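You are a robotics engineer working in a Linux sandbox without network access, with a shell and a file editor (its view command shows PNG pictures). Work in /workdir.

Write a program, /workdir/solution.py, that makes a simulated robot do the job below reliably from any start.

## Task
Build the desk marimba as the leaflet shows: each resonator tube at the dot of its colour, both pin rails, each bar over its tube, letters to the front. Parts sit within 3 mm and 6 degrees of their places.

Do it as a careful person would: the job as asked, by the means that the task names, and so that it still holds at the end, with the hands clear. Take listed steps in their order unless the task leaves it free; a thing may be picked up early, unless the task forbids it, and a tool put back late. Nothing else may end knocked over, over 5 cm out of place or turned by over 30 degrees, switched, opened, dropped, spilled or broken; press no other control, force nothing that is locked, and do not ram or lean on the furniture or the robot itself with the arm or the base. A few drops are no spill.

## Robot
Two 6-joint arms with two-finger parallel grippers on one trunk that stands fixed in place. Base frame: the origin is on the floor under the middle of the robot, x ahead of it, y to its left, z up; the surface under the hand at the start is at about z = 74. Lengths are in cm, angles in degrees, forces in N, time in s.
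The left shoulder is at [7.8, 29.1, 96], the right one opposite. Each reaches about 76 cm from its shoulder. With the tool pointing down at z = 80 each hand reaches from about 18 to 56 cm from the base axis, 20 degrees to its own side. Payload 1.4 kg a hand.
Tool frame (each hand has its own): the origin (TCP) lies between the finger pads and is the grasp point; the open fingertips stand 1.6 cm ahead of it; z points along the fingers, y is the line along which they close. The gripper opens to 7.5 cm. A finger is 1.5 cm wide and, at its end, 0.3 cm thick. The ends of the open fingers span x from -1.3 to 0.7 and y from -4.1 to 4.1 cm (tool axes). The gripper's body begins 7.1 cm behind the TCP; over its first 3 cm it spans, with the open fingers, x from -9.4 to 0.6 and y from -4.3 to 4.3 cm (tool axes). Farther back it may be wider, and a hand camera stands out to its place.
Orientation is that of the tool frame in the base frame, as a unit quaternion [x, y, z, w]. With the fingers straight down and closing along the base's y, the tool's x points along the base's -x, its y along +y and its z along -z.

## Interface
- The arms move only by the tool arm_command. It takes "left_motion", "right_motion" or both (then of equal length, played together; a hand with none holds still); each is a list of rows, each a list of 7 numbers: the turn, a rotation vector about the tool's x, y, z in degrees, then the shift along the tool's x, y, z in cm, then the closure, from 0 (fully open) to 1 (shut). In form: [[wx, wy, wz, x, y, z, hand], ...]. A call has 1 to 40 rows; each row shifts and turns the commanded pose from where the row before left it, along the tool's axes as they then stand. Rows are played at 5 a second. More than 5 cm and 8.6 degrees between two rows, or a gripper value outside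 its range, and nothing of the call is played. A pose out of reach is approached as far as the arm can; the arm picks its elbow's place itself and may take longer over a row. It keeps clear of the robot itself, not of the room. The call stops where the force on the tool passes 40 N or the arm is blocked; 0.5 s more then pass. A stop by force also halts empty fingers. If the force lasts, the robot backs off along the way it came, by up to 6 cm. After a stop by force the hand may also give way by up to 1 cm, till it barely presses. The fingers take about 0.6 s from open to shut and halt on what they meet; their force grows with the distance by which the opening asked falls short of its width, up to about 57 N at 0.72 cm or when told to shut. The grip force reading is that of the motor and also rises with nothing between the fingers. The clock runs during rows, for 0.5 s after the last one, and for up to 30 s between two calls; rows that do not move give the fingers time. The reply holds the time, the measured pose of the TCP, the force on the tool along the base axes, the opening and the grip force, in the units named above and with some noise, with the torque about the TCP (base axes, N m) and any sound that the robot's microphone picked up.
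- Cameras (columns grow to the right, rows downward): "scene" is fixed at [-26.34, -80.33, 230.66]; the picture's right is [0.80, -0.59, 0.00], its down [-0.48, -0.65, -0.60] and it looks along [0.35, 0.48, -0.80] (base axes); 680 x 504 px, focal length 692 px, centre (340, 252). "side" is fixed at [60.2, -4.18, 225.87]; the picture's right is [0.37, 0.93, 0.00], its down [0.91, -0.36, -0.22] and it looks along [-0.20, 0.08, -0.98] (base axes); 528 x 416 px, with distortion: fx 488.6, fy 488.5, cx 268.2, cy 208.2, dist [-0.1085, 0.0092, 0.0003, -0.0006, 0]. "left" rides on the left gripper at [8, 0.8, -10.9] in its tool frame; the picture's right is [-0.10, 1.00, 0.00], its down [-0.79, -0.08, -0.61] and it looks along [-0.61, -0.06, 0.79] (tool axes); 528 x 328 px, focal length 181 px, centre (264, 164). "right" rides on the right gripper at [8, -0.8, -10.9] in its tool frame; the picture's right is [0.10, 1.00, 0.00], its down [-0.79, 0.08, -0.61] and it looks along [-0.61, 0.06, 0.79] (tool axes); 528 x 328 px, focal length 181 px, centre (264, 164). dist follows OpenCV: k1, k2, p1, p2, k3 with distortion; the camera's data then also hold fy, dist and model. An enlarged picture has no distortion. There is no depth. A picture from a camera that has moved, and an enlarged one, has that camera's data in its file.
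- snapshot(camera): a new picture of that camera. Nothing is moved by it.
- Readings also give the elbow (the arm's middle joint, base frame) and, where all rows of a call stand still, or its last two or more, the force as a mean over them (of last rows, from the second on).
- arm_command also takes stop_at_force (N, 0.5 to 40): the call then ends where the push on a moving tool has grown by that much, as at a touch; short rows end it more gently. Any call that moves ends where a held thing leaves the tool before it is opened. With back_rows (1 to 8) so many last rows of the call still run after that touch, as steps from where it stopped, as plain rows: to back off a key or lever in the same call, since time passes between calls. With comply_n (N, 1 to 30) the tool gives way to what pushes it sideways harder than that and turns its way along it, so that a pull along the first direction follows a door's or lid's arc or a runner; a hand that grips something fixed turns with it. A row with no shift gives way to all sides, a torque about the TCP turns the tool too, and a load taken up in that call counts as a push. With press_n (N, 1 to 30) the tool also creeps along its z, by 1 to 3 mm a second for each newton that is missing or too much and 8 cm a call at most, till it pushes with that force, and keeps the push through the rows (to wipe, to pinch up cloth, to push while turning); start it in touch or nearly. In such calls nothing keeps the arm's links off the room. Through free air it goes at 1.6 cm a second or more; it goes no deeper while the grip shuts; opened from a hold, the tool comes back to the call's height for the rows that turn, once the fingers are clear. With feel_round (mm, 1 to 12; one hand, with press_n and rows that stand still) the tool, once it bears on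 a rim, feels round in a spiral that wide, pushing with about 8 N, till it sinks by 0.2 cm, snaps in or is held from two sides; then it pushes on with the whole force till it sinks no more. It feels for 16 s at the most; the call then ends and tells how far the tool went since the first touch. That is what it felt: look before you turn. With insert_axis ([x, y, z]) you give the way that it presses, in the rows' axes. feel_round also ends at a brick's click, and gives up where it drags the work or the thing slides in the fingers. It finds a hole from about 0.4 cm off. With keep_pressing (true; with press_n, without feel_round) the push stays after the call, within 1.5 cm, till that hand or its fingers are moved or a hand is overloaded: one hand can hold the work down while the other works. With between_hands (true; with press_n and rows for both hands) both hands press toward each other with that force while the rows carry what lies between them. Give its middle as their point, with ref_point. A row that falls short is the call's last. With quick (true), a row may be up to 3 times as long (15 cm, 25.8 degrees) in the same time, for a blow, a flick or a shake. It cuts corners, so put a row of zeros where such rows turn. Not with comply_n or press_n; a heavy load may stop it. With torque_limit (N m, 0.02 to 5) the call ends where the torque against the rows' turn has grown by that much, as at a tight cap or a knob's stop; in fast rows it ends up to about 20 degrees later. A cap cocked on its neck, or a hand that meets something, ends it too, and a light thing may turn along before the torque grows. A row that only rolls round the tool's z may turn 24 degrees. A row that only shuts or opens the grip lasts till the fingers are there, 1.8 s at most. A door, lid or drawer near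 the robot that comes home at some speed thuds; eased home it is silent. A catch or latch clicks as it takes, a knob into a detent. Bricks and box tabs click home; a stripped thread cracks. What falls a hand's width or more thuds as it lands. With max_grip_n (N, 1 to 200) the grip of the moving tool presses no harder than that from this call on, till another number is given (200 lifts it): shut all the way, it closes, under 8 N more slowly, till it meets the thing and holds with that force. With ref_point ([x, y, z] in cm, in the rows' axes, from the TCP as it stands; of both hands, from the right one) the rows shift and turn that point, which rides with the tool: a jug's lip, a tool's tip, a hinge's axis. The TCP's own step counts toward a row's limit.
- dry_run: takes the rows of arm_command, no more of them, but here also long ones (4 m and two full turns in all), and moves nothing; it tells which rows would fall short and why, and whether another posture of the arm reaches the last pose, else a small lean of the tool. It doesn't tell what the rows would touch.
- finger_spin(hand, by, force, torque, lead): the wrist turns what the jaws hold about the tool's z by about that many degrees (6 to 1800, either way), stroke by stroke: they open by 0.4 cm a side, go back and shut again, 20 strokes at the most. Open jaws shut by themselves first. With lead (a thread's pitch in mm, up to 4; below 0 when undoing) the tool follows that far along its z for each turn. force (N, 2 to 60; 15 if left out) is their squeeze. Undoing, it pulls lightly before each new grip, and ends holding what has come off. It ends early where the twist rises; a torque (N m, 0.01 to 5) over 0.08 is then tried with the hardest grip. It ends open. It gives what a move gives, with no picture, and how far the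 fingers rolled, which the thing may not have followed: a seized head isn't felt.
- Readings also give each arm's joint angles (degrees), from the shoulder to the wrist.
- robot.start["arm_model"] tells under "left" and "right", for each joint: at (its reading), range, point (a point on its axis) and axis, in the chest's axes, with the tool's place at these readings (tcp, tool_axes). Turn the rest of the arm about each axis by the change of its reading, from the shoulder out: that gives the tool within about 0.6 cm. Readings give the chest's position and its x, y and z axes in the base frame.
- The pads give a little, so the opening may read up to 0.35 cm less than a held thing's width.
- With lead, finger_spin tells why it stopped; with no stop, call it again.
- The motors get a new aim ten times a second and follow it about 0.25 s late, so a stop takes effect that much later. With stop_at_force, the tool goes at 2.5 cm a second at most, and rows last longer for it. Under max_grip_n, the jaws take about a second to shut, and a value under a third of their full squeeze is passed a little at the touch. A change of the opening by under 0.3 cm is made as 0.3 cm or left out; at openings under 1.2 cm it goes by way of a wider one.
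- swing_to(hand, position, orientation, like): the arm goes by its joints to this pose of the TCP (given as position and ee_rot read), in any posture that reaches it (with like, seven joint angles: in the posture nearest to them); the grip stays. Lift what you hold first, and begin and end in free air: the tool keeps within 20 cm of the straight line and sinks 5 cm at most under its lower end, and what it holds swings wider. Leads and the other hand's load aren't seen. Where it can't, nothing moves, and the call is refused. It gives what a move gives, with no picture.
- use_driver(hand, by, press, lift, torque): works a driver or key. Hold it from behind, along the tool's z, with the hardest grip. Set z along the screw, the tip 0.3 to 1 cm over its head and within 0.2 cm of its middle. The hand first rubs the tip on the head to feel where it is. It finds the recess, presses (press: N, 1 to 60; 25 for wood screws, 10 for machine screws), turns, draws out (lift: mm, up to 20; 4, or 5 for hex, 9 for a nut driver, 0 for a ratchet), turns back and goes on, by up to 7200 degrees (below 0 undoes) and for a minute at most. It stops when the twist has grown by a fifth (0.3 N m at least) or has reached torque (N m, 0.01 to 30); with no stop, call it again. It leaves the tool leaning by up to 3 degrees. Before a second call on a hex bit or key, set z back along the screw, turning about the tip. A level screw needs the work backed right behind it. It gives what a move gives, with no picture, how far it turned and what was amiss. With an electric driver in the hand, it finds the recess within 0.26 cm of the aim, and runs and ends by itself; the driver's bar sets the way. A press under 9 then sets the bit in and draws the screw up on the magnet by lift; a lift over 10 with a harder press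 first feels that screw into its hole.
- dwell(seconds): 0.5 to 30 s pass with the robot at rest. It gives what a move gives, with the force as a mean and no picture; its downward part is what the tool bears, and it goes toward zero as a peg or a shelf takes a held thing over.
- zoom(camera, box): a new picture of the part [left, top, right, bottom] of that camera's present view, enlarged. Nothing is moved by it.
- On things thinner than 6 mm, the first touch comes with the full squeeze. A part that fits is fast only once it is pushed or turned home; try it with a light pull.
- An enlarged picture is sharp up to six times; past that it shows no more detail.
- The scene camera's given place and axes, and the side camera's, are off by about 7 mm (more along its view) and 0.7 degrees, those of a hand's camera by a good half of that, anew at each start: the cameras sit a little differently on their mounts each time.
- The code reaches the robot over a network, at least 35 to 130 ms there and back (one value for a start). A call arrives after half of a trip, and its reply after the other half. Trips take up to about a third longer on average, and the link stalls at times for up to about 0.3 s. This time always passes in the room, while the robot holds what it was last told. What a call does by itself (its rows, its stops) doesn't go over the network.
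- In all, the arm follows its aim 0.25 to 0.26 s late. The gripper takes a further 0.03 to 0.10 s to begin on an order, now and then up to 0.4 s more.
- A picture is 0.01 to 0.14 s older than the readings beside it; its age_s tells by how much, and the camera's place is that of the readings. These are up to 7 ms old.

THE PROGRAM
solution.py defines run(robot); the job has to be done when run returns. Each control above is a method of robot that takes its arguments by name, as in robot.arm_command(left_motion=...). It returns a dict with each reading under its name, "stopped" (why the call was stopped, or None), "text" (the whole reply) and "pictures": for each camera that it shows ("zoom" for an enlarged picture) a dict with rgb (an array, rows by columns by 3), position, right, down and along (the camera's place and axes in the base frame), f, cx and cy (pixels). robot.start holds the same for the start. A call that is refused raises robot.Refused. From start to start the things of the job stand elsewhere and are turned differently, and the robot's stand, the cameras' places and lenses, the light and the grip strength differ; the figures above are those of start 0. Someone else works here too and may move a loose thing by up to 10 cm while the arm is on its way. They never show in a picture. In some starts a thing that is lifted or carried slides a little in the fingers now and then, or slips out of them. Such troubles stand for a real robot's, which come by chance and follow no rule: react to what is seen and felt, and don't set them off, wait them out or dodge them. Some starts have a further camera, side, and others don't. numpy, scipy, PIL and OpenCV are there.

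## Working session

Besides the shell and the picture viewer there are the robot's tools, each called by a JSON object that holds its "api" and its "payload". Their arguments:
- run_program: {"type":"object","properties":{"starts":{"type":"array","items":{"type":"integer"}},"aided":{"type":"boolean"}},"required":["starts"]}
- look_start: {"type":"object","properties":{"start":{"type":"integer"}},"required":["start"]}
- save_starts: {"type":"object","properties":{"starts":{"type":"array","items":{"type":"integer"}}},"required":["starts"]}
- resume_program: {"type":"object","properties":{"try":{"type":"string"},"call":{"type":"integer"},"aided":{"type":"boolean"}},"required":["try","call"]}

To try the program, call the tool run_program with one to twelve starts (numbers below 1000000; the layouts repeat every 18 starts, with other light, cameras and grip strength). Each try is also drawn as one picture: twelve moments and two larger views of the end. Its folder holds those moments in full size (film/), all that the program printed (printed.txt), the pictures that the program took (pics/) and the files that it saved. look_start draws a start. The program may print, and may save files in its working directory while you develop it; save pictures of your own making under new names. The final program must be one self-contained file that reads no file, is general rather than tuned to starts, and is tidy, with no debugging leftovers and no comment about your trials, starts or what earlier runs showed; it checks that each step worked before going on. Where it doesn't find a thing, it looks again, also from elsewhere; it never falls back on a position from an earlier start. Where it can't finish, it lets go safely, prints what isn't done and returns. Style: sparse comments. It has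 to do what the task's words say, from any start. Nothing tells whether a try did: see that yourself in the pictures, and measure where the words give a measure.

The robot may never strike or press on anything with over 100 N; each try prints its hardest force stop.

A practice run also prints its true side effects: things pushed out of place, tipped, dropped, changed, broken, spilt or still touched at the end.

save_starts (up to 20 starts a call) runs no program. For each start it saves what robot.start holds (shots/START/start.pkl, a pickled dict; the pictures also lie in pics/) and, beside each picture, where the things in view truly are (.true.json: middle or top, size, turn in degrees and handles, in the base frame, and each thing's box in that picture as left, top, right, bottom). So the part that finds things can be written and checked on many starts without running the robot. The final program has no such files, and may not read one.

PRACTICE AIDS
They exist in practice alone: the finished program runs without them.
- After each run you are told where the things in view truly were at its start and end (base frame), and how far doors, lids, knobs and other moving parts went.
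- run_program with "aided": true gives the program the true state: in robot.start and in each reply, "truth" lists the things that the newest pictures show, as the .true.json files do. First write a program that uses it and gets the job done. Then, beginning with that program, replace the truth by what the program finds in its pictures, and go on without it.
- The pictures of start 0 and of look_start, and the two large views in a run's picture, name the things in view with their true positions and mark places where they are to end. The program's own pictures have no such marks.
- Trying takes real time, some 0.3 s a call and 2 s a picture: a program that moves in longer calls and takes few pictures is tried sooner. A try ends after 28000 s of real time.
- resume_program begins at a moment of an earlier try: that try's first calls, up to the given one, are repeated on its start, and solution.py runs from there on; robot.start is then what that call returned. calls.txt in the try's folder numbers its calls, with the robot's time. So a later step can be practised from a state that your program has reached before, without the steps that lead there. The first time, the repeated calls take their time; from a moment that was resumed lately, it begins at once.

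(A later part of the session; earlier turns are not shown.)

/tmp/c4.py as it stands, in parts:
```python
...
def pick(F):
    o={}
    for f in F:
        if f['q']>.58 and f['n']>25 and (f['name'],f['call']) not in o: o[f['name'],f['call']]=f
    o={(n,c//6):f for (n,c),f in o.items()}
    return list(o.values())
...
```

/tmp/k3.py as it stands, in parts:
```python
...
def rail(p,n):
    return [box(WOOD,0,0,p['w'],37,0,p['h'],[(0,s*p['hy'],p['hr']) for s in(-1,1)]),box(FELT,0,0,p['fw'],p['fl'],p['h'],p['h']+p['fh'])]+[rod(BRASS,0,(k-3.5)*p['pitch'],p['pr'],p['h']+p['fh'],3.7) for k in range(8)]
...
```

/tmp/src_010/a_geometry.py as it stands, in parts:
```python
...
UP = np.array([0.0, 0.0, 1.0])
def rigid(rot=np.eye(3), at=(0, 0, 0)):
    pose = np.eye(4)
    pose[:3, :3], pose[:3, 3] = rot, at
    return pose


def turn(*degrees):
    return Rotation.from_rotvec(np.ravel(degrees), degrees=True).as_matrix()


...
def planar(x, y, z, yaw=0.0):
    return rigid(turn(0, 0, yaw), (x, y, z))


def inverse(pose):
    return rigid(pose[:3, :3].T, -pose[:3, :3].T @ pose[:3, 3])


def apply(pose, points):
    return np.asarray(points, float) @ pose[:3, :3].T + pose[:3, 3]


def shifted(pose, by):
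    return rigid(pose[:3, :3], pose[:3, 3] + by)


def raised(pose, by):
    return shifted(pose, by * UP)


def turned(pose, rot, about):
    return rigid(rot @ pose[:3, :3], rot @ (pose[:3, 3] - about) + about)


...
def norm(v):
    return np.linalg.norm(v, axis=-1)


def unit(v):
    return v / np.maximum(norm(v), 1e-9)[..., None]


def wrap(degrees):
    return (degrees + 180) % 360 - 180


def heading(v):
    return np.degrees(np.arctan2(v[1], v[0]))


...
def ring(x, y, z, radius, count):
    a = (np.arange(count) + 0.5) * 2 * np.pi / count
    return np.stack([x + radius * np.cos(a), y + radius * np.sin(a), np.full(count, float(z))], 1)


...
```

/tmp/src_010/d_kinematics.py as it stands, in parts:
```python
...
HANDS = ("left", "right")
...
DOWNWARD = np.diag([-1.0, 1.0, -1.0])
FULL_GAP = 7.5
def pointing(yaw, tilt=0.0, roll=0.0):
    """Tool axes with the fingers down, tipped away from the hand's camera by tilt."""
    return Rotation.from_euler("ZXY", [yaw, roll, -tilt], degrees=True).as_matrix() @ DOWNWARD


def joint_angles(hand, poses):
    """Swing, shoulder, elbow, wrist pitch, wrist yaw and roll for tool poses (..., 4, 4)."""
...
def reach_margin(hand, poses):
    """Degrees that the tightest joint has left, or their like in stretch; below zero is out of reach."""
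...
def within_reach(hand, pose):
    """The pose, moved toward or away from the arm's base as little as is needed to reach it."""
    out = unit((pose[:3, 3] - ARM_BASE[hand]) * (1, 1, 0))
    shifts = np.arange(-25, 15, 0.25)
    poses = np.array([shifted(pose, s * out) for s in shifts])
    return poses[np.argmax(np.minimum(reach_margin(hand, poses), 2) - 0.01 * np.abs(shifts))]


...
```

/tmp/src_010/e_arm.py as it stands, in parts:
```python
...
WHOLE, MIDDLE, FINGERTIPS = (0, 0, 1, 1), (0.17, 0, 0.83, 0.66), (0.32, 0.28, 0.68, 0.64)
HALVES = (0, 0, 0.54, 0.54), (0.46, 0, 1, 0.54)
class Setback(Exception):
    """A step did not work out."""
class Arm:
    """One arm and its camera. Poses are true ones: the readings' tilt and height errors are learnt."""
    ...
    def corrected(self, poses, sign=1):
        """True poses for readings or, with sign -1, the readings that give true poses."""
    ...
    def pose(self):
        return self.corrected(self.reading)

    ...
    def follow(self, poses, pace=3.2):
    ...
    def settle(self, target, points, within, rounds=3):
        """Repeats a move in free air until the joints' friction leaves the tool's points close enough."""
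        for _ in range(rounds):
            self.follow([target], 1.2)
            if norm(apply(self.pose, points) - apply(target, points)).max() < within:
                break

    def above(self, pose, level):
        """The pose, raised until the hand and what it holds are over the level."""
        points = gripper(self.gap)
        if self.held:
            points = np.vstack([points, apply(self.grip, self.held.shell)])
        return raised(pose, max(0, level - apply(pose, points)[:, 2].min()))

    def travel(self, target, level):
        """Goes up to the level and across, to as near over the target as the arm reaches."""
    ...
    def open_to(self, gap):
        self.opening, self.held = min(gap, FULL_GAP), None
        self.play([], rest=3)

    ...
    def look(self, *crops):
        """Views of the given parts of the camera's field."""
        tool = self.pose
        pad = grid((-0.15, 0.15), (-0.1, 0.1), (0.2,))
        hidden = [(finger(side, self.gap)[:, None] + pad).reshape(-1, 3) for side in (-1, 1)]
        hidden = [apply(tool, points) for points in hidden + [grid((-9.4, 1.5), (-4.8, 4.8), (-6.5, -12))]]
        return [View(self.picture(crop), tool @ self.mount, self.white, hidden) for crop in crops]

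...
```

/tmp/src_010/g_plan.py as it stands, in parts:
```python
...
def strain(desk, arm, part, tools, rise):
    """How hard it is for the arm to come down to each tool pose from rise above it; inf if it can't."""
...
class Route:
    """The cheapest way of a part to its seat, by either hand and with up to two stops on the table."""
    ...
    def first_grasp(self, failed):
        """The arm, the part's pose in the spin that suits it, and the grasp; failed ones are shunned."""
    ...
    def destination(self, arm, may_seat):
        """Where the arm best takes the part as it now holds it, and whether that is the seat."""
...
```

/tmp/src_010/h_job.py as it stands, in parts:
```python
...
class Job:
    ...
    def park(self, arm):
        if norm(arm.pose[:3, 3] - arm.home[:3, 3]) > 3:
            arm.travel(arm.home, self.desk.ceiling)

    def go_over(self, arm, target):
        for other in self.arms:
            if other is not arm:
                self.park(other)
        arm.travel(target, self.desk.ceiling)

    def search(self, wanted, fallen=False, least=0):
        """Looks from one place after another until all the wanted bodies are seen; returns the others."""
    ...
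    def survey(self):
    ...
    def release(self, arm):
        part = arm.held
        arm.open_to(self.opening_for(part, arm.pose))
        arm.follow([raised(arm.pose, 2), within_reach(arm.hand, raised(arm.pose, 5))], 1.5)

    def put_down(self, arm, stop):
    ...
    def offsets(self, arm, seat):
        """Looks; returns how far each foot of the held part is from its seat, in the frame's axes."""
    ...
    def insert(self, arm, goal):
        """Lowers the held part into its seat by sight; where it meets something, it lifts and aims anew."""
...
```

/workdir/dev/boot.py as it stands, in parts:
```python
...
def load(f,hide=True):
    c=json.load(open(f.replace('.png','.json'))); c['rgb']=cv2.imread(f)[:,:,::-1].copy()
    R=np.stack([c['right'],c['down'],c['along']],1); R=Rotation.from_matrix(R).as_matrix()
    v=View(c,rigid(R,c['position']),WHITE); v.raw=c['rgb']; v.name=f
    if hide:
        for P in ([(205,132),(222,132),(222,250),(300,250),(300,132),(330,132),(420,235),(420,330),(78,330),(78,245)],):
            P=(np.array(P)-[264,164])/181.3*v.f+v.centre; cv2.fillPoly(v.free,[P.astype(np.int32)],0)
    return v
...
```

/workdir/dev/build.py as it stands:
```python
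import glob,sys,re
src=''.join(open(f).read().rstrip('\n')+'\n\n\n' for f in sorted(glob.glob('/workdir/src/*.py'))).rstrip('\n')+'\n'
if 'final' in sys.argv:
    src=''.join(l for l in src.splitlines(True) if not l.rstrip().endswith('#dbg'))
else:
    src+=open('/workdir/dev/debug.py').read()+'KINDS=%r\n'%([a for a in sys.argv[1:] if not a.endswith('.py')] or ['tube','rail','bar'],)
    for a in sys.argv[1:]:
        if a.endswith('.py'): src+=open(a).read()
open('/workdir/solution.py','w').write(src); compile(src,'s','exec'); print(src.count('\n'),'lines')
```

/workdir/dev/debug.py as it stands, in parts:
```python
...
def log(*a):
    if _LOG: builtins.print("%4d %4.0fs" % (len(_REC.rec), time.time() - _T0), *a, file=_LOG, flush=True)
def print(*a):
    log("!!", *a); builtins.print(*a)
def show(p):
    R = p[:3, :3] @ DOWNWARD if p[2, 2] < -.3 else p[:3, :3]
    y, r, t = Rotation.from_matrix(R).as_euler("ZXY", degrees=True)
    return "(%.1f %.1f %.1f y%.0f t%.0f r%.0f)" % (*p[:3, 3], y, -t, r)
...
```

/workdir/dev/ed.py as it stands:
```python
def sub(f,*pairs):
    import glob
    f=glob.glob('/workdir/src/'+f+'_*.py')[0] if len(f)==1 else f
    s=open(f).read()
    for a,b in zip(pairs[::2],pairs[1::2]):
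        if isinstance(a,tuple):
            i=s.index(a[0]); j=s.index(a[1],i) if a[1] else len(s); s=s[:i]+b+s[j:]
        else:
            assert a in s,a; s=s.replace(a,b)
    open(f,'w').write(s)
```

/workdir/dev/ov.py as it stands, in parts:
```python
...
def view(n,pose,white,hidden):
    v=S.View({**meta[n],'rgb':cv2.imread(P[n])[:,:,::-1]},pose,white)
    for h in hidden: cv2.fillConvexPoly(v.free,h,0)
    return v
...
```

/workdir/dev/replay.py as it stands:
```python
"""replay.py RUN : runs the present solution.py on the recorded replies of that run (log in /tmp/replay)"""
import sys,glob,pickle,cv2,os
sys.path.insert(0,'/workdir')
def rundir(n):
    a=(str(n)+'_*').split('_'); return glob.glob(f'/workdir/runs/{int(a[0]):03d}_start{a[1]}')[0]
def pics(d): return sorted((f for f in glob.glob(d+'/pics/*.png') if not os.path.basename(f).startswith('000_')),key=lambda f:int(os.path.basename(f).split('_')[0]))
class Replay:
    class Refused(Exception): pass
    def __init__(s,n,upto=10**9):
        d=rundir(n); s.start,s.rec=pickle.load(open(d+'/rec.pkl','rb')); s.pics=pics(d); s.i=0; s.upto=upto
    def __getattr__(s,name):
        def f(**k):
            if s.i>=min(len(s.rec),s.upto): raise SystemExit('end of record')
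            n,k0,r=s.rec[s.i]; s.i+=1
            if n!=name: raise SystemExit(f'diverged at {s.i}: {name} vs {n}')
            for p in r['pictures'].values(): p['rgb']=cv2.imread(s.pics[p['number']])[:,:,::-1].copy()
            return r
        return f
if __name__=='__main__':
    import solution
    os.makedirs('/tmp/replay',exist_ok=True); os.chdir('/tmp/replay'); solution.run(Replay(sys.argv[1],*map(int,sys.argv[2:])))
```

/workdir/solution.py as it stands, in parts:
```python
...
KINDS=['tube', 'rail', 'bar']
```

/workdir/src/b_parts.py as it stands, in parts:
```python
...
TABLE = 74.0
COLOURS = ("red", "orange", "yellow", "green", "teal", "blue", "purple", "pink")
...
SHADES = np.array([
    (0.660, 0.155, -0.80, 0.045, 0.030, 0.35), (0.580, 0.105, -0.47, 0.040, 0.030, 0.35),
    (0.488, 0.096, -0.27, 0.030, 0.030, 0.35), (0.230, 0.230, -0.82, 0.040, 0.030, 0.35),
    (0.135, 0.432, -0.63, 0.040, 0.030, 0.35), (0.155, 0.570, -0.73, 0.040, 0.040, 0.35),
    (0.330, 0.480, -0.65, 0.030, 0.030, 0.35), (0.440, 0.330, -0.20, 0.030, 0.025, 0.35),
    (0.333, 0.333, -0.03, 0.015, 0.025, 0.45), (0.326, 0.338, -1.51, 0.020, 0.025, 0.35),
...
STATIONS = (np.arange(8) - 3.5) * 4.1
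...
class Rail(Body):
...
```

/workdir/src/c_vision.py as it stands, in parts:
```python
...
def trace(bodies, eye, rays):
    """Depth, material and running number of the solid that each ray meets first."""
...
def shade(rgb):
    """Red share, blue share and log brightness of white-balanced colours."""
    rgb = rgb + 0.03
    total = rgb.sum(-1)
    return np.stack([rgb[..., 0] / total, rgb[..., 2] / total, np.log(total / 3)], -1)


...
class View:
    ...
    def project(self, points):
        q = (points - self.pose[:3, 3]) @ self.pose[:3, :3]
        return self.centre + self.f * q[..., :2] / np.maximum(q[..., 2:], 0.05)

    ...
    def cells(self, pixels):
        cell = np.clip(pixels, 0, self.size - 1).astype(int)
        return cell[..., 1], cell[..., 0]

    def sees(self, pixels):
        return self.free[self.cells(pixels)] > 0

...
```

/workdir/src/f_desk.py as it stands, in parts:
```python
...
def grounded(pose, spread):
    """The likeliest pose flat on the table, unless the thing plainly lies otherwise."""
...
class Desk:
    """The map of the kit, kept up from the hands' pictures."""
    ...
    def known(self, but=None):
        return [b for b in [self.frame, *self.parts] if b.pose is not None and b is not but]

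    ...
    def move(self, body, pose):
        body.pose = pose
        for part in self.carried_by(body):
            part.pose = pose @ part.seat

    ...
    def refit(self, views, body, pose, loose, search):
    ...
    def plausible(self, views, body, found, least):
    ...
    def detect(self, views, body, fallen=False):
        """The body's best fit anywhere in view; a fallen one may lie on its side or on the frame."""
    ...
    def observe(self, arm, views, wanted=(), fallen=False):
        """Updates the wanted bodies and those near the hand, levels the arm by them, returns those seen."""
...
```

View /tmp/a.png

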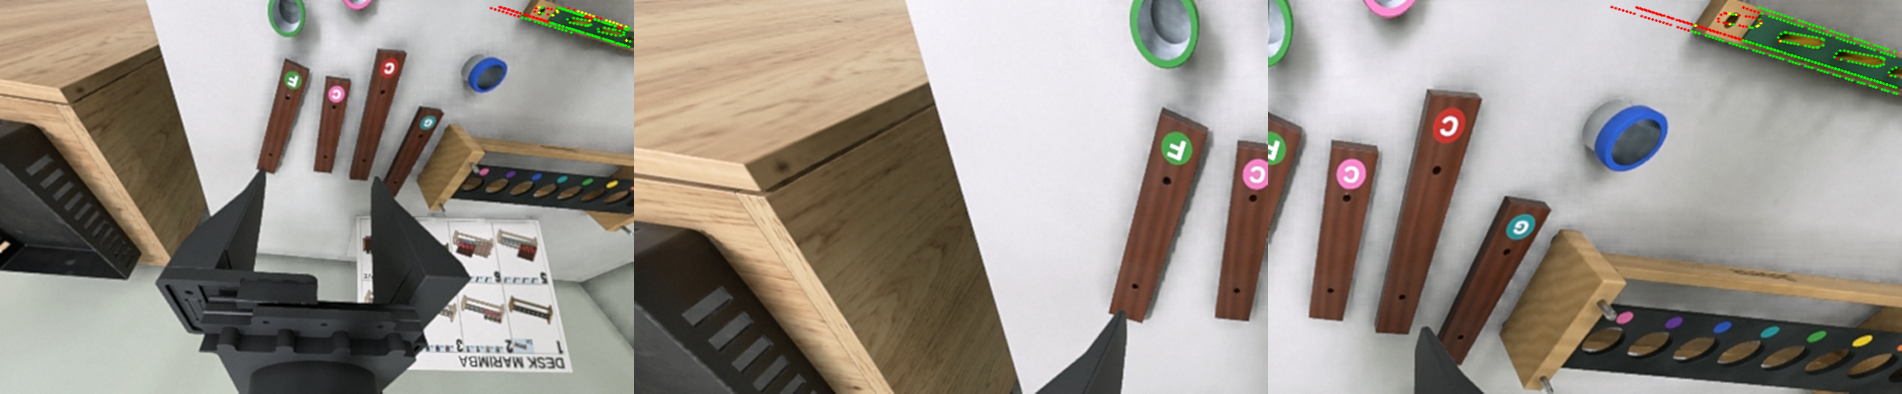

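```bash
cd /workdir && cat > /tmp/e.py <<'EOF'
import sys; sys.path.insert(0,'/workdir/dev')
from ed import sub
sub('c','Fit = namedtuple("Fit", "pose quality count spread")','''def hues_agree(matches):
    """Whether most of the kit's colours that should show inside the edges do show there."""
    chroma = np.zeros((len(SHADES), 2))
    for view, edges, *_ in matches:
        inside = view.rgb[view.cells(view.project(edges.points) - 2 * edges.normals)]
        np.add.at(chroma, edges.inner, shade(inside)[:, :2] - 1 / 3)
    shown = np.flatnonzero(norm(chroma[:len(COLOURS)]) > 0.3)
    hues = (chroma[shown] @ unit(SHADES[:len(COLOURS), :2] - 1 / 3).T).argmax(1)
    return (hues == shown).sum() >= 0.6 * len(shown)


Fit = namedtuple("Fit", "pose quality count score spread hues_agree")''',
'Fit(pose, 0.0, 0, None)','Fit(pose, 0.0, 0, 0, None, False)',
'in some one direction. Spread is the covariance.','in some one direction. Score is the number found\n    less the number missing, and spread the pose\'s covariance.',
('    return Fit(pose, min(close','\n\ndef probes'),'''    quality = min(close.mean(), 1.4 * np.linalg.eigvals(shares).real.min())
    return Fit(pose, quality, len(close), 2 * close.sum() - len(close), np.linalg.inv(lhs), hues_agree(matches))
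''')
sub('f',('def hue_of','class Desk:'),'',
'''        self.rails = [Rail(1), Rail(-1)]
        self.parts = [*map(Tube, range(8)), *self.rails, *map(Bar, range(8))]
''','''        self.tubes, self.rails, self.bars = [*map(Tube, range(8))], [Rail(1), Rail(-1)], [*map(Bar, range(8))]
        self.parts = self.tubes + self.rails + self.bars
''',
('    def plausible(','    def detect('),
'''    def examine(self, views, body, guess, loose, search):
        """The body's fit near the guess, or None if it is not there."""
        found = self.refit(views, body, guess, loose, search)
        if body in self.rails and found.quality > 0.4:
            # The pins fit just as well a station farther on; only the ends tell.
            for step in (-PITCH, PITCH):
                for _ in STATIONS:
                    other = self.refit(views, body, found.pose @ planar(0, step, 0), loose, 0.2)
                    if other.score < found.score + 8 + 0.02 * found.count:
                        break
                    found = other
            twins = [rail for rail in self.known(body) if rail in self.rails]
            if any(norm(apply(inverse(found.pose), twin.pose[:3, 3])[::2]) < 1.2 for twin in twins):
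                return None
        return found if found.quality > 0.6 and found.count >= body.least_edges and found.hues_agree else None

    def track(self, views, body):
        """The body's fit near where it was."""
        for yaw in (0, 5, -5) if body.sweep else (0,):
            guess = turned(body.pose, turn(0, 0, yaw), views[0].pose[:3, 3])
            found = self.examine(views, body, guess, (4, 4, 5, 1.5, 1.5, 1), 1.4)
            if found:
                return found
        return None

''',
('        fits = [self.refit(views, body, guess, loose, 0.9)','    def observe('),
'''        fits = [self.examine(views, body, guess, loose, 0.9) for guess in guesses]
        fits = [found for found in fits if found and found.score > 0.7 * body.least_edges
                and np.trace(found.spread[3:5, 3:5]) < 1 and found.pose[2, 3] > TABLE - 3]
        return max(fits, key=lambda found: found.quality * found.count ** 0.15, default=None)

    def sits(self, views, part):
        """Whether the part is in its seat, in views that the frame was just fitted to; None if it is hidden."""
        seat = self.frame.pose @ part.seat
        found = self.refit(views, part, seat, (1, 1, 0.3, 0.05, 0.05, 0.3), 0.5)
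        marks = part.feet + part.solids[0].high * UP
        off = apply(found.pose, marks) - apply(seat, marks)
        log("  sits", part.name, "%.2f/%d" % (found.quality, found.count), found.hues_agree, *off)  #dbg
        if 0 < found.count < part.least_edges:
            return None
        return bool(found.quality > 0.55 and norm(off).max() < 0.3)

''',
"        points = gripper" if 0 else "            found = body.pose is not None and","            found = body.pose is not None and")
sub('b','STATIONS = (np.arange(8) - 3.5) * 4.1','PITCH = 4.1\nSTATIONS = (np.arange(8) - 3.5) * PITCH','(k * 4.1, 0.9)','(k * PITCH, 0.9)')
sub('d','(-9.5, -8.4, -5.0, -3.0, -1.5, -0.6)','(-9.5, -8.4, -5.2, -3.2, -1.9, -1.2)','back, 0.6, 5','back, 0.65, 5','/ 2)) - 0.3','/ 2)) - 0.6',
'def crossing(','''def run_up(hand, pose):
    """A pose just above, from which every joint turns past its friction on the way down."""
    nudged = np.array([pose @ rigid(turn(step[:3]), step[3:]) for step in 0.01 * np.eye(6)])
    slopes = (joint_angles(hand, nudged) - joint_angles(hand, pose)) / 0.01
    step = np.linalg.lstsq(slopes.T, (-0.35, -1.2, -1.8, 3.0, 0.8, 0.8), rcond=None)[0].clip(-2.5, 2.5)
    return pose @ rigid(turn(step[:3]), step[3:])


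def crossing(''')
sub('e',('    def settle(','    def above('),
'''    def settle(self, target, points, within, rounds=3):
        """Comes down to the target, always the same way so that friction acts alike, till the points are there."""
        start = run_up(self.hand, target)
        for _ in range(rounds):
            self.follow([start, start, target], 0.7)
            off = apply(self.pose, points) - apply(target, points)
            if norm(off * (1, 1, 0.4)).max() < within:
                break

''')
sub('g','low = arm.corrected(tools[chunk], -1)','low = tools[chunk]')
sub('h',('    def insert(',None),
'''    def insert(self, arm, goal):
        """Lowers the held part into its seat by sight; where it meets something, it lifts and aims anew."""
        desk, part = self.desk, arm.held
        seat = inverse(desk.frame.pose) @ goal
        self.go_over(arm, raised(goal, part.entry + 3) @ inverse(arm.grip))
        if not self.sees(arm, desk.frame):
            raise Setback("the frame is not where it was")

        nudges = [np.zeros(2), np.zeros(2), *ring(0, 0, 0, 1.3 * part.play, 4)[[0, 2, 1, 3], :2]]
        aim, waits, free = part.entry + 1.3, 0, arm.force[2]
        for _ in range(50):
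            target = desk.frame.pose @ shifted(seat, (*nudges[0], aim)) @ inverse(arm.grip)
            if reach_margin(arm.hand, target) < -2:
                raise Setback(f"the place of the {part.name} is out of reach")
            if aim > part.entry:
                arm.settle(target, apply(arm.grip, part.feet), 0.8 * part.play if aim < part.entry + 0.5 else 0.5)
            else:
                arm.follow([target], 0.7)
            off = self.offsets(arm, seat)
            height = off[:, 2].max()
            blocked = aim < part.entry and (height > aim + 0.45 or arm.force[2] > free + 9)
            if height < (0.95 if blocked else 0.35):
                return self.release(arm)
            if blocked:
                log("  BLOCKED")  #dbg
                arm.follow([within_reach(arm.hand, raised(arm.pose, 1.0 + height - aim), -2)], 1.2)
                aim, waits = height + 0.35 if height < part.entry - 1 else part.entry + 0.3, 0
                if len(nudges) == 1:
                    break
                nudges.pop(0)
            elif aim > part.entry and waits < 4 and (height > part.entry + 0.7
                                                     or norm(off[:, :2] - nudges[0]).max() > part.play):
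                aim, waits = part.entry + 0.3, waits + 1
            else:
                aim = max(0.1, height - (1.0 if height > part.entry - 0.6 else 1.6))
        raise Setback(f"the {part.name} does not go in")

    def inspect(self, arm, parts, *crops):
        """Sees which of the parts sit in their places."""
        views = arm.look(*crops)
        found = self.desk.track(views, self.desk.frame) or self.desk.detect(views, self.desk.frame)
        if found:
            self.desk.move(self.desk.frame, found.pose)
            for part in parts:
                sits = self.desk.sits(views, part)
                part.seated = part.seated if sits is None else sits
            self.desk.move(self.desk.frame, grounded(found.pose, found.spread))

    def review(self, parts):
        """Inspects the parts from in front of the whole frame."""
        frame = self.desk.frame.pose
        arm = self.arms[int(frame[1, 3] < 0)]
        yaw = wrap(2 * heading(frame[:3, 1])) / 2
        self.go_over(arm, rigid(pointing(yaw, 16), frame[:3, 3] + turn(0, 0, yaw) @ (-7, 0, 25)))
        arm.open_to(FULL_GAP)
        self.inspect(arm, parts, WHOLE, *HALVES)

    def withdraw(self, arm):
        """Ends a failed step with the hand empty and clear."""
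        for attempt in range(4):
            try:
                if arm.held and attempt < 3:
                    arm.travel(arm.pose, self.desk.ceiling)
                    stop = None if attempt else Route(self.desk, self.arms, arm.held).destination(arm, False)[0]
                    self.put_down(arm, self.source if stop is None else stop)
                elif arm.opening == 0:
                    arm.open_to(arm.gap + 0.8)
                return arm.travel(arm.pose, self.desk.ceiling)
            except self.mishaps as mishap:
                print(f"While letting go: {mishap}")

    def fit_part(self, part):
        failed, lost = [], part.pose is None or part in self.tried
        self.tried.add(part)
        for _ in range(12):
            arm = None
            try:
                if lost and part.pose is not None and self.desk.near_seat(part):
                    self.review([part])
                if part.seated or len(failed) > 4 or lost and self.search([part], fallen=True):
                    return
                lost = False
                route = Route(self.desk, self.arms, part)
                arm, part.pose, grasp = route.first_grasp(failed)
                tool = part.pose @ grasp
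                if not self.pick(arm, part, grasp):
                    continue
                goal, final = route.destination(arm, True)
                if final:
                    self.insert(arm, goal)
                    self.inspect(arm, [part], MIDDLE)
                    lost = not part.seated
                elif goal is None:
                    raise Setback("it cannot be taken anywhere as it is held")
                else:
                    self.put_down(arm, goal)
            except self.mishaps as mishap:
                print(f"{part.name}: {mishap}")
                lost = True
                if not arm:
                    return
                failed.append((arm, tool))
                self.withdraw(arm)

    def build(self):
        self.survey()
        desk = self.desk
        rails = sorted(desk.rails, key=lambda rail: -(desk.frame.pose @ rail.seat)[0, 3])
        if all(rail.pose is not None for rail in rails):
            rails[0].pose, rails[1].pose = sorted((rail.pose for rail in rails), key=lambda pose: -pose[0, 3])
        for step in (desk.tubes, rails, desk.bars):
            if step[0].name.split()[1] not in KINDS: continue  #dbg
            for _ in range(3):
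                for part in step:
                    if not part.seated:
                        log("=====", part.name)  #dbg
                        self.fit_part(part)
                        log("=====", part.name, "seated" if part.seated else "FAILED")  #dbg
                self.review([part for part in step if part.seated])
                if all(part.seated for part in step):
                    break
            else:
                raise Setback("a step of the leaflet could not be finished")

    def finish(self):
        for arm in sorted(self.arms, key=lambda arm: not arm.held):
            try:
                if arm.opening == 0:
                    self.withdraw(arm)
                self.park(arm)
            except Exception as error:
                print(f"The {self.hand_names[arm]} hand is not parked: {error}")


def run(robot):
    job = Job(robot)
    try:
        job.build()
    except Exception as error:
        print(f"Stopped: {error}")
        log(traceback.format_exc())  #dbg
    job.finish()
    undone = [part.name for part in job.desk.parts if not part.seated]
    print("Not in place: " + ", ".join(undone) if undone else "The marimba is built.")
''','self.hand_names[arm]','arm.hand',
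"        self.mishaps = (Setback, robot.Refused)\n","        self.mishaps = (Setback, robot.Refused, np.linalg.LinAlgError)\n        self.tried, self.source = set(), None\n",
'    def opening_for(','''    def sees(self, arm, body, crop=WHOLE):
        """Looks for the body from where the hand is, and once more in more detail if need be."""
        return any(body in self.desk.observe(arm, arm.look(*crops), [body]) for crops in ([crop], [WHOLE, MIDDLE]))

    def opening_for(''',
"if part not in desk.observe(arm, arm.look(crop), [part]):","if not self.sees(arm, part, crop):",
"        arm.held, arm.grip = part, inverse(arm.pose) @ part.pose\n","        arm.held, arm.grip, self.source = part, inverse(arm.pose) @ part.pose, part.pose\n",
"found.quality < 0.55:","found.quality < 0.5:")
sub('d','def within_reach(hand, pose):','def within_reach(hand, pose, margin=2):','reach_margin(hand, poses), 2)','reach_margin(hand, poses), margin)')
sub('f','    def room(','''    def near_seat(self, part):
        return norm((self.frame.pose @ part.seat - part.pose)[:2, 3]) < 3

    def room(''')
sub('g','''        if not np.isfinite(direct.min()):
            raise Setback(f"nowhere to take the {part.name}")
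        return seats[direct.argmin()], True''','''        return (seats[direct.argmin()], True) if np.isfinite(direct.min()) else (None, False)''',
'as it now holds it, and whether','as it now holds it, if anywhere, and whether')
EOF
python3 /tmp/e.py && python3 dev/build.py; ls /tmp/*.py /tmp/*.pkl; ls shots | head -30; ls shots/1 shots/1/pics; cat /tmp/tab.py
```

```text
1457 lines
/tmp/c1.py
/tmp/c2.py
/tmp/c3.py
/tmp/c4.py
/tmp/c5.py
/tmp/col.pkl
/tmp/e.py
/tmp/e1.py
/tmp/e2.py
/tmp/g.py
/tmp/g2.py
/tmp/grp.pkl
/tmp/j2.py
/tmp/j3.py
/tmp/j4.py
/tmp/k.py
/tmp/k1.py
/tmp/k2.py
/tmp/k3.py
/tmp/kin.pkl
/tmp/res.pkl
/tmp/res2.pkl
/tmp/t1.py
/tmp/t2.py
/tmp/t3.py
/tmp/t4.py
/tmp/t5.py
/tmp/t6.py
/tmp/t7.py
/tmp/t8.py
/tmp/tab.py
/tmp/v.py
/tmp/x.py
0
1
10
11
12
13
14
15
16
17
2
3
4
5
6
7
8
9
shots/1:
pics
start.pkl

shots/1/pics:
000_left.json
000_left.png
000_left.true.json
000_right.json
000_right.png
000_right.true.json
000_scene.json
000_scene.png
000_scene.true.json
000_side.json
000_side.png
000_side.true.json
import json,glob,pickle,sys
for s in map(int,sys.argv[1:]):
    T={}
    for f in glob.glob(f'shots/{s}/pics/*.true.json'):
        for t in json.load(open(f))['things']:
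            T[(t['name'],tuple(t['centre']))]=t
    d=pickle.load(open(f'shots/{s}/start.pkl','rb'))
    print('==',s,list(d['pictures']),d['pictures']['scene']['position'],d['pictures']['scene']['f'],'dist' in d['pictures']['scene'],d['pictures']['left']['f'],d['pictures']['left']['rgb'].shape,'dist' in d['pictures']['left'],d['left_position'],d['right_position'],d['chest position'])
    L=sorted(T.values(),key=lambda t:(t['name'],-t['size'][2],-t['size'][1]))
    for n in sorted(set(t['name'] for t in L)):
        print('  ',n[:8],' '.join(f"({t['centre'][0]:.0f},{t['centre'][1]:.0f}"+(f",{t['yaw']:.0f})" if 'tube' not in n else ')') for t in L if t['name']==n), [t['foot_top_z'][0] for t in L if t['name']==n][0])
```

```bash
cd /workdir && cat > dev/layouts.py <<'EOF'
"""layouts.pkl: poses of all things per layout (truth where given, else detected in the start pictures)"""
exec(open('/workdir/dev/cal.py').read())
import json,glob
S.note_fit=lambda *a:None
class R0:
    def __init__(s,st): s.start=st
out={}
for s in range(18):
    T={}
    for f in glob.glob(f'/workdir/shots/{s}/pics/*.true.json'):
        for t in json.load(open(f))['things']: T[(t['name'],tuple(t['centre']))]=t
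    d=Desk()
    for t in T.values():
        p=planar(*t['centre'][:2],TABLE,t['yaw'])
        if 'frame' in t['name']: d.frame.pose=p
        elif 'tube' in t['name']: min(d.tubes,key=lambda b:abs(b.high[2]-t['size'][2])).pose=p
        elif 'bar' in t['name']: min(d.bars,key=lambda b:abs(2*b.high[1]-max(t['size']))).pose=p
    st=pickle.load(open(f'/workdir/shots/{s}/start.pkl','rb')); miss=[b for b in d.parts if b.pose is None]
    for h in HANDS:
        a=Arm(R0(st),h); a.picture=lambda c:st['pictures'][h]; v=a.look(WHOLE)
        for b in miss:
            if b.pose is None:
                f=d.detect(v,b)
                if f: b.pose=planar(*f.pose[:2,3],TABLE,heading(f.pose[:3,0]))
    print(s,show(d.frame.pose),*(b.name+(show(b.pose) if b.pose is not None else ' None') for b in miss))
    out[s]={b.name:b.pose for b in [d.frame,*d.parts]}
pickle.dump(out,open('/workdir/dev/layouts.pkl','wb'))
EOF
python3 dev/layouts.py | sed 's/ 74.0//g; s/ t-0 r0//g'
```

```text
0 (44.8 10.1 y86) rear rail(28.3 9.7 y179) front rail None pink bar(43.0 -30.8 y-94)
1 (47.0 4.7 y-93) rear rail(30.6 2.1 y5) front rail(24.4 4.4 y177) pink bar(44.4 -29.6 y-93)
2 (47.3 -4.7 y-90) rear rail(25.9 -4.1 y178) front rail(27.8 -3.2 y1) pink bar(51.2 -43.0 y-100)
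3 (50.0 16.1 y-88) rear rail(23.3 15.6 y-1) front rail(32.9 11.9 y176) pink bar(46.1 -22.3 y-97)
4 (42.2 9.0 y-82) rear rail(26.3 9.8 y178) front rail(20.0 9.7 y0) pink bar(38.0 -27.9 y-90)
5 (48.3 10.9 y-96) rear rail(34.5 6.7 y2) front rail(26.9 3.1 y178) pink bar(44.2 -29.0 y-104)
6 (44.9 4.6 y-112) rear rail(19.0 2.7 y2) front rail(26.9 3.4 y4) pink bar(38.6 -31.1 y-84)
7 (37.7 1.0 y-90) rear rail(23.3 -1.3 y6) front rail(25.2 1.7 y2) pink bar(48.1 -36.9 y-98)
8 (47.2 15.8 y-98) rear rail(29.0 13.4 y3) front rail(21.0 15.3 y2) pink bar(45.0 -23.9 y-91)
9 (47.8 -1.9 y-91) rear rail(32.4 0.0 y171) front rail None pink bar(42.7 -34.1 y-82)
10 (48.6 -0.5 y-84) rear rail(31.4 1.1 y9) front rail(21.4 4.9 y177) pink bar(44.2 -35.9 y-89)
11 (44.4 0.7 y-102) rear rail(26.5 3.8 y175) front rail(19.5 4.0 y177) pink bar(40.4 -38.5 y-79)
12 (47.9 -0.7 y-87) rear rail(22.0 6.2 y-180) front rail(29.0 1.5 y179) pink bar(46.0 -37.4 y-90)
13 (39.8 9.8 y-94) rear rail(26.5 10.6 y-180) front rail(21.4 7.3 y1) pink bar(37.6 -27.3 y-88)
14 (49.2 8.9 y-97) rear rail(30.9 7.9 y175) front rail(35.3 10.1 y174) pink bar None
15 (50.5 10.4 y102) rear rail(32.4 7.4 y-1) front rail(25.1 8.4 y176) pink bar(41.4 -29.3 y-88)
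16 (43.2 16.1 y-84) rear rail(26.9 14.7 y171) front rail(29.3 16.8 y169) pink bar(40.7 -25.0 y-93)
17 (48.8 -5.3 y-92) rear rail(28.7 -7.0 y3) front rail(37.0 -5.0 y3) pink bar(48.6 -43.9 y-90)
```

```bash
cd /workdir && cat > /tmp/e.py <<'EOF'
import sys; sys.path.insert(0,'/workdir/dev')
from ed import sub
sub('f',"""        fits = {}
        for body in dict.fromkeys([*wanted, *(b for b in sorted(near, key=near.get)[:6] if near[b] < reach)]):
""","""        bodies = [*wanted, *(body for body in sorted(near, key=near.get)[:6] if near[body] < reach)]
        bodies += [rail for rail in self.rails if rail in near and set(wanted) & set(self.rails)]
        fits = {}
        for body in sorted(dict.fromkeys(bodies), key=lambda body: body.pose is None):
""")
EOF
python3 /tmp/e.py && python3 dev/build.py && cat > dev/plansim.py <<'EOF'
exec(open('/workdir/dev/cal.py').read())
import time
L=pickle.load(open('/workdir/dev/layouts.pkl','rb'))
class A:
    def __init__(s,h): s.hand=h
def layout(s):
    d=Desk()
    for b in [d.frame,*d.parts]: b.pose=L[s][b.name]
    if s in (0,2,7,9,16): d.rails[1].pose=planar({0:18.5,2:20,7:17.5,9:23,16:19}[s],d.rails[0].pose[1,3],TABLE,0)
    if s==14: d.bars[7].pose=planar(45,-45,TABLE,-90)
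    d.area=cv2.convexHull(np.vstack([apply(b.pose,b.shell) for b in d.known()])[:,:2].astype(np.float32))[:,0]
    return d
def e(h,t):
    y,r,tl=Rotation.from_matrix(t[:3,:3]@DOWNWARD).as_euler('ZXY',degrees=True); return 't%.0f%s m%.0f'%(-tl,' r%.0f'%r if abs(r)>1 else '',reach_margin(h,t))
if __name__=='__main__':
  for s in map(int,sys.argv[2:]):
    d=layout(s); arms=[A(h) for h in HANDS]; t0=time.time(); out=[]; moves=0
    rails=sorted(d.rails,key=lambda r:-(d.frame.pose@r.seat)[0,3]); rails[0].pose,rails[1].pose=sorted((r.pose for r in rails),key=lambda p:-p[0,3])
    for p in d.tubes+rails+d.bars:
        txt=''; worst=0
        for i in range(5):
            r=Route(d,arms,p)
            try: arm,p.pose,g=r.first_grasp([])
            except Setback: txt+=' NOWAY'; worst=99; break
            arm.grip=inverse(g); c1=strain(d,arm,p,p.pose@g,3); goal,final=r.destination(arm,True); moves+=1
            if goal is None: txt+=' NOGOAL'; worst=99; break
            c2=strain(d,arm,p,raised(goal,.4)@g,p.entry+2 if final else 3); worst=max(worst,c1,c2)
            txt+=' %s[%s c%.0f>m%.0f c%.0f]'%(arm.hand[0],e(arm.hand,p.pose@g),c1,reach_margin(arm.hand,raised(goal,p.entry)@g),c2); p.pose=goal
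            if final: break
        else: worst=99
        p.seated=True; d.move(d.frame,d.frame.pose)
        if worst>float(sys.argv[1]) or i>1: out.append(p.name[:3]+p.name.split()[1][0].upper()+txt)
    print(s,'moves',moves,'%.0fs'%(time.time()-t0),' | '.join(out))
EOF
(python3 dev/plansim.py 6 0 1 2 3 4 5 6 7 8 > /tmp/o1 &); python3 dev/plansim.py 6 9 10 11 12 13 14 15 16 17; sleep 10; cat /tmp/o1
```

```text
1459 lines
9 moves 18 1s redB NOWAY
10 moves 20 2s bluB l[t34 m51 c0>m12 c6]
11 moves 19 2s purT l[t-20 m17 c0>m7 c7]
12 moves 20 1s teaB r[t20 m51 c21>m9 c5]
13 moves 19 1s greB r[t34 m44 c0>m12 c6]
14 moves 20 1s teaB r[t34 m52 c0>m11 c6]
15 moves 27 4s 
16 moves 22 3s 
17 moves 20 2s teaB NOWAY | purB l[t20 m59 c21>m61 c0] r[t10 m17 c1>m25 c4]
0 moves 28 5s 
1 moves 17 1s redB NOWAY
2 moves 20 1s 
3 moves 21 2s 
4 moves 19 1s 
5 moves 22 2s 
6 moves 22 5s 
7 moves 16 1s froR NOWAY | purB NOWAY
8 moves 21 2s purB l[t34 m32 c22>m54 c5]
```

```bash
cd /workdir && ls && wc -l src/*.py && cat src/a_geometry.py src/b_parts.py
```

```text
dev
pics
runs
shots
solution.py
src
start0
   90 src/a_geometry.py
  120 src/b_parts.py
  336 src/c_vision.py
   92 src/d_kinematics.py
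  163 src/e_arm.py
  187 src/f_desk.py
  122 src/g_plan.py
  298 src/h_job.py
 1408 total
"""Builds the desk marimba: tubes, then pin rails, then bars.

Parts are found by fitting 3-D models to the hand cameras' pictures. A held part and the frame
are fitted in the same pictures, so their relative pose does not depend on the arm's readings.
"""
import itertools
from collections import namedtuple
from functools import cached_property

import cv2
import numpy as np
from scipy.spatial.transform import Rotation

# ---------------------------------------------------------------- rigid poses

UP = np.array([0.0, 0.0, 1.0])


def rigid(rot=np.eye(3), at=(0, 0, 0)):
    pose = np.eye(4)
    pose[:3, :3], pose[:3, 3] = rot, at
    return pose


def turn(*degrees):
    return Rotation.from_rotvec(np.ravel(degrees), degrees=True).as_matrix()


def turn_of(rot):
    return Rotation.from_matrix(rot[:3, :3]).as_rotvec(degrees=True)


def planar(x, y, z, yaw=0.0):
    return rigid(turn(0, 0, yaw), (x, y, z))


def inverse(pose):
    return rigid(pose[:3, :3].T, -pose[:3, :3].T @ pose[:3, 3])


def apply(pose, points):
    return np.asarray(points, float) @ pose[:3, :3].T + pose[:3, 3]


def shifted(pose, by):
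    return rigid(pose[:3, :3], pose[:3, 3] + by)


def raised(pose, by):
    return shifted(pose, by * UP)


def turned(pose, rot, about):
    return rigid(rot @ pose[:3, :3], rot @ (pose[:3, 3] - about) + about)


def blend(a, b, share):
    rot = a[:3, :3] @ turn(share * turn_of(a[:3, :3].T @ b[:3, :3]))
    return rigid(rot, a[:3, 3] + share * (b[:3, 3] - a[:3, 3]))


def norm(v):
    return np.linalg.norm(v, axis=-1)


def unit(v):
    return v / np.maximum(norm(v), 1e-9)[..., None]


def wrap(degrees):
    return (degrees + 180) % 360 - 180


def heading(v):
    return np.degrees(np.arctan2(v[1], v[0]))


def lean(pose):
    return np.degrees(np.arccos(np.clip(pose[2, 2], -1, 1)))


def ring(x, y, z, radius, count):
    a = (np.arange(count) + 0.5) * 2 * np.pi / count
    return np.stack([x + radius * np.cos(a), y + radius * np.sin(a), np.full(count, float(z))], 1)


def grid(xs, ys, zs):
    return np.array(list(itertools.product(xs, ys, zs)), float)


# ---------------------------------------------------------------- the kit

TABLE = 74.0
COLOURS = ("red", "orange", "yellow", "green", "teal", "blue", "purple", "pink")
GREY, BLACK, WOOD, ROSE, FELT, BRASS, METAL, BORE = range(8, 16)

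# Per material: red share, blue share and log brightness against the table, then their spreads.
SHADES = np.array([
    (0.660, 0.155, -0.80, 0.045, 0.030, 0.35), (0.580, 0.105, -0.47, 0.040, 0.030, 0.35),
    (0.488, 0.096, -0.27, 0.030, 0.030, 0.35), (0.230, 0.230, -0.82, 0.040, 0.030, 0.35),
    (0.135, 0.432, -0.63, 0.040, 0.030, 0.35), (0.155, 0.570, -0.73, 0.040, 0.040, 0.35),
    (0.330, 0.480, -0.65, 0.030, 0.030, 0.35), (0.440, 0.330, -0.20, 0.030, 0.025, 0.35),
    (0.333, 0.333, -0.03, 0.015, 0.025, 0.45), (0.326, 0.338, -1.51, 0.020, 0.025, 0.35),
    (0.440, 0.220, -0.42, 0.035, 0.030, 0.35), (0.490, 0.220, -1.15, 0.040, 0.030, 0.35),
    (0.220, 0.332, -1.08, 0.040, 0.030, 0.35), (0.500, 0.125, -0.88, 0.040, 0.035, 0.35),
    (0.333, 0.333, -0.45, 0.020, 0.025, 0.80), (0.458, 0.231, -1.81, 0.070, 0.050, 0.50),
], np.float32)
CONTRAST = ~np.eye(len(SHADES), dtype=bool)
CONTRAST[[GREY, METAL, WOOD, BRASS], [METAL, GREY, BRASS, WOOD]] = False

PITCH = 4.1
STATIONS = (np.arange(8) - 3.5) * PITCH
PLATE_TOP, BOARD_TOP, DOWEL_TOP, DOWEL_X = 7.42, 8.0, 9.82, 17.6
COLLAR, FELT_TOP, PIN_TOP = 1.42, 1.62, 4.22

Solid = namedtuple("Solid", "material x y half low high round taper holes lining")


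def box(material, x, y, width, depth, low, high, holes=(), lining=BORE):
    return Solid(material, x, y, (width / 2, depth / 2), low, high, False, 0, holes, lining)


def rod(material, x, y, radius, low, high, holes=(), taper=0):
    return Solid(material, x, y, (radius, radius), low, high, True, taper, holes, METAL)


def peg(material, x, y, radius, low, high):
    return [rod(material, x, y, radius, low, high - 0.25), rod(material, x, y, radius, high - 0.25, high, taper=0.4)]


def corners_of(solids):
    return np.vstack([grid((s.x - s.half[0], s.x + s.half[0]), (s.y - s.half[1], s.y + s.half[1]),
                           (s.low, s.high)) for s in solids])


class Body:
    """A piece of the kit; pose is where it was last seen. Fingers close along its own x.

    A part's seat is its place on the frame, entry the height over the seat at which it meets
    its hole or pins, feet the points that must then line up, and spins the turns that leave it alike.
    """
    spins, sweep, least_edges = (0,), 360, 25

    def __init__(self, name, key, solids):
        self.name, self.key, self.solids = name, key, solids
        self.low, self.high = corners_of(solids).min(0), corners_of(solids).max(0)
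        self.shell = grid(*(np.linspace(a, b, 2 + int((b - a) / 2.5)) for a, b in zip(self.low, self.high)))
        self.pose, self.seated, self.tumbles = None, False, []

    @property
    def centre(self):
        return apply(self.pose, (self.low + self.high) / 2)


class Frame(Body):
    least_edges = 100

    def __init__(self):
        solids = [box(BLACK, 0, 0, 33.44, 6.76, PLATE_TOP - 0.5, PLATE_TOP,
                      [(x, 0, 1.58) for x in STATIONS], BLACK)]
        solids += [rod(k, x, -2.6, 0.56, PLATE_TOP, PLATE_TOP + 0.06) for k, x in enumerate(STATIONS)]
        solids += [box(WOOD, 0, y, 33.44, 0.9, 0.9, 3.2) for y in (-4.0, 4.0)]
        for x, depth, dowel in ((-DOWEL_X, 15.1, 5.8), (DOWEL_X, 11.8, 4.14)):
            solids.append(box(WOOD, x, 0, 1.76, depth, 0.4, BOARD_TOP))
            solids += [s for y in (-dowel, dowel) for s in peg(METAL, x, y, 0.3, BOARD_TOP, DOWEL_TOP)]
        super().__init__("frame", WOOD, solids)


class Tube(Body):
    spins, sweep, width = range(0, 360, 15), 0, 3.6
    feet, play = np.zeros((1, 3)), 0.08

    def __init__(self, k):
        height = (7.35, 6.5, 5.7, 5.3, 4.6, 4.0, 3.5, 3.3)[k]
        neck, bore = height - COLLAR, [(0, 0, 1.38)]
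        super().__init__(f"{COLOURS[k]} tube", k, [rod(k, 0, 0, 1.8, height - 0.09, height, bore, 0.7),
                                                   rod(k, 0, 0, 1.8, neck, height - 0.09, bore),
                                                   rod(METAL, 0, 0, 1.5, 0, neck)])
        self.seat, self.entry = planar(STATIONS[k], 0, PLATE_TOP - neck), neck
        self.holds = [(0.0, height - 0.85)]
        self.tumbles = [rigid(turn(87, 0, 0), (0, 0, 1.5))]


class Rail(Body):
    spins, sweep, width, least_edges = (0, 180), 180, 1.54, 70
    feet, play = grid([0], (-DOWEL_X, DOWEL_X), [0]), 0.1

    def __init__(self, side):
        solids = [box(WOOD, 0, 0, 1.54, 37.0, 0, 1.4, [(0, y, 0.31) for y in self.feet[:, 1]]),
                  box(FELT, 0, 0, 1.15, 32.7, 1.4, FELT_TOP)]
        solids += [s for y in STATIONS for s in peg(BRASS, 0, y, 0.19, FELT_TOP, PIN_TOP)]
        super().__init__("rear rail" if side > 0 else "front rail", FELT, solids)
        self.seat, self.entry = planar(0, side * 4.968, BOARD_TOP, 90 - side * 2.7), DOWEL_TOP - BOARD_TOP
        self.holds = [(k * PITCH, 0.9) for k in range(-2, 3)]
        self.tumbles = [rigid(turn(0, a, 0), (0, 0, 0.79)) for a in (-90, 90)]


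class Bar(Body):
    width, play = 3.4, 0.12

    def __init__(self, k):
        length = 20.5 - 0.7 * k
        self.feet = grid([0], (-0.276 * length, 0.276 * length), [0])
        super().__init__(f"{COLOURS[k]} bar", k, [
            box(ROSE, 0, 0, 3.4, length, 0, 1.5, [(0, y, 0.3) for y in self.feet[:, 1]]),
            rod(k, 0, 1.7 - length / 2, 1.07, 1.5, 1.51)])
        self.seat, self.entry = planar(STATIONS[k], 0, BOARD_TOP + FELT_TOP), PIN_TOP - FELT_TOP
        self.holds = [(y, 0.95) for y in (-2.5, 0.0, 2.5)]
```

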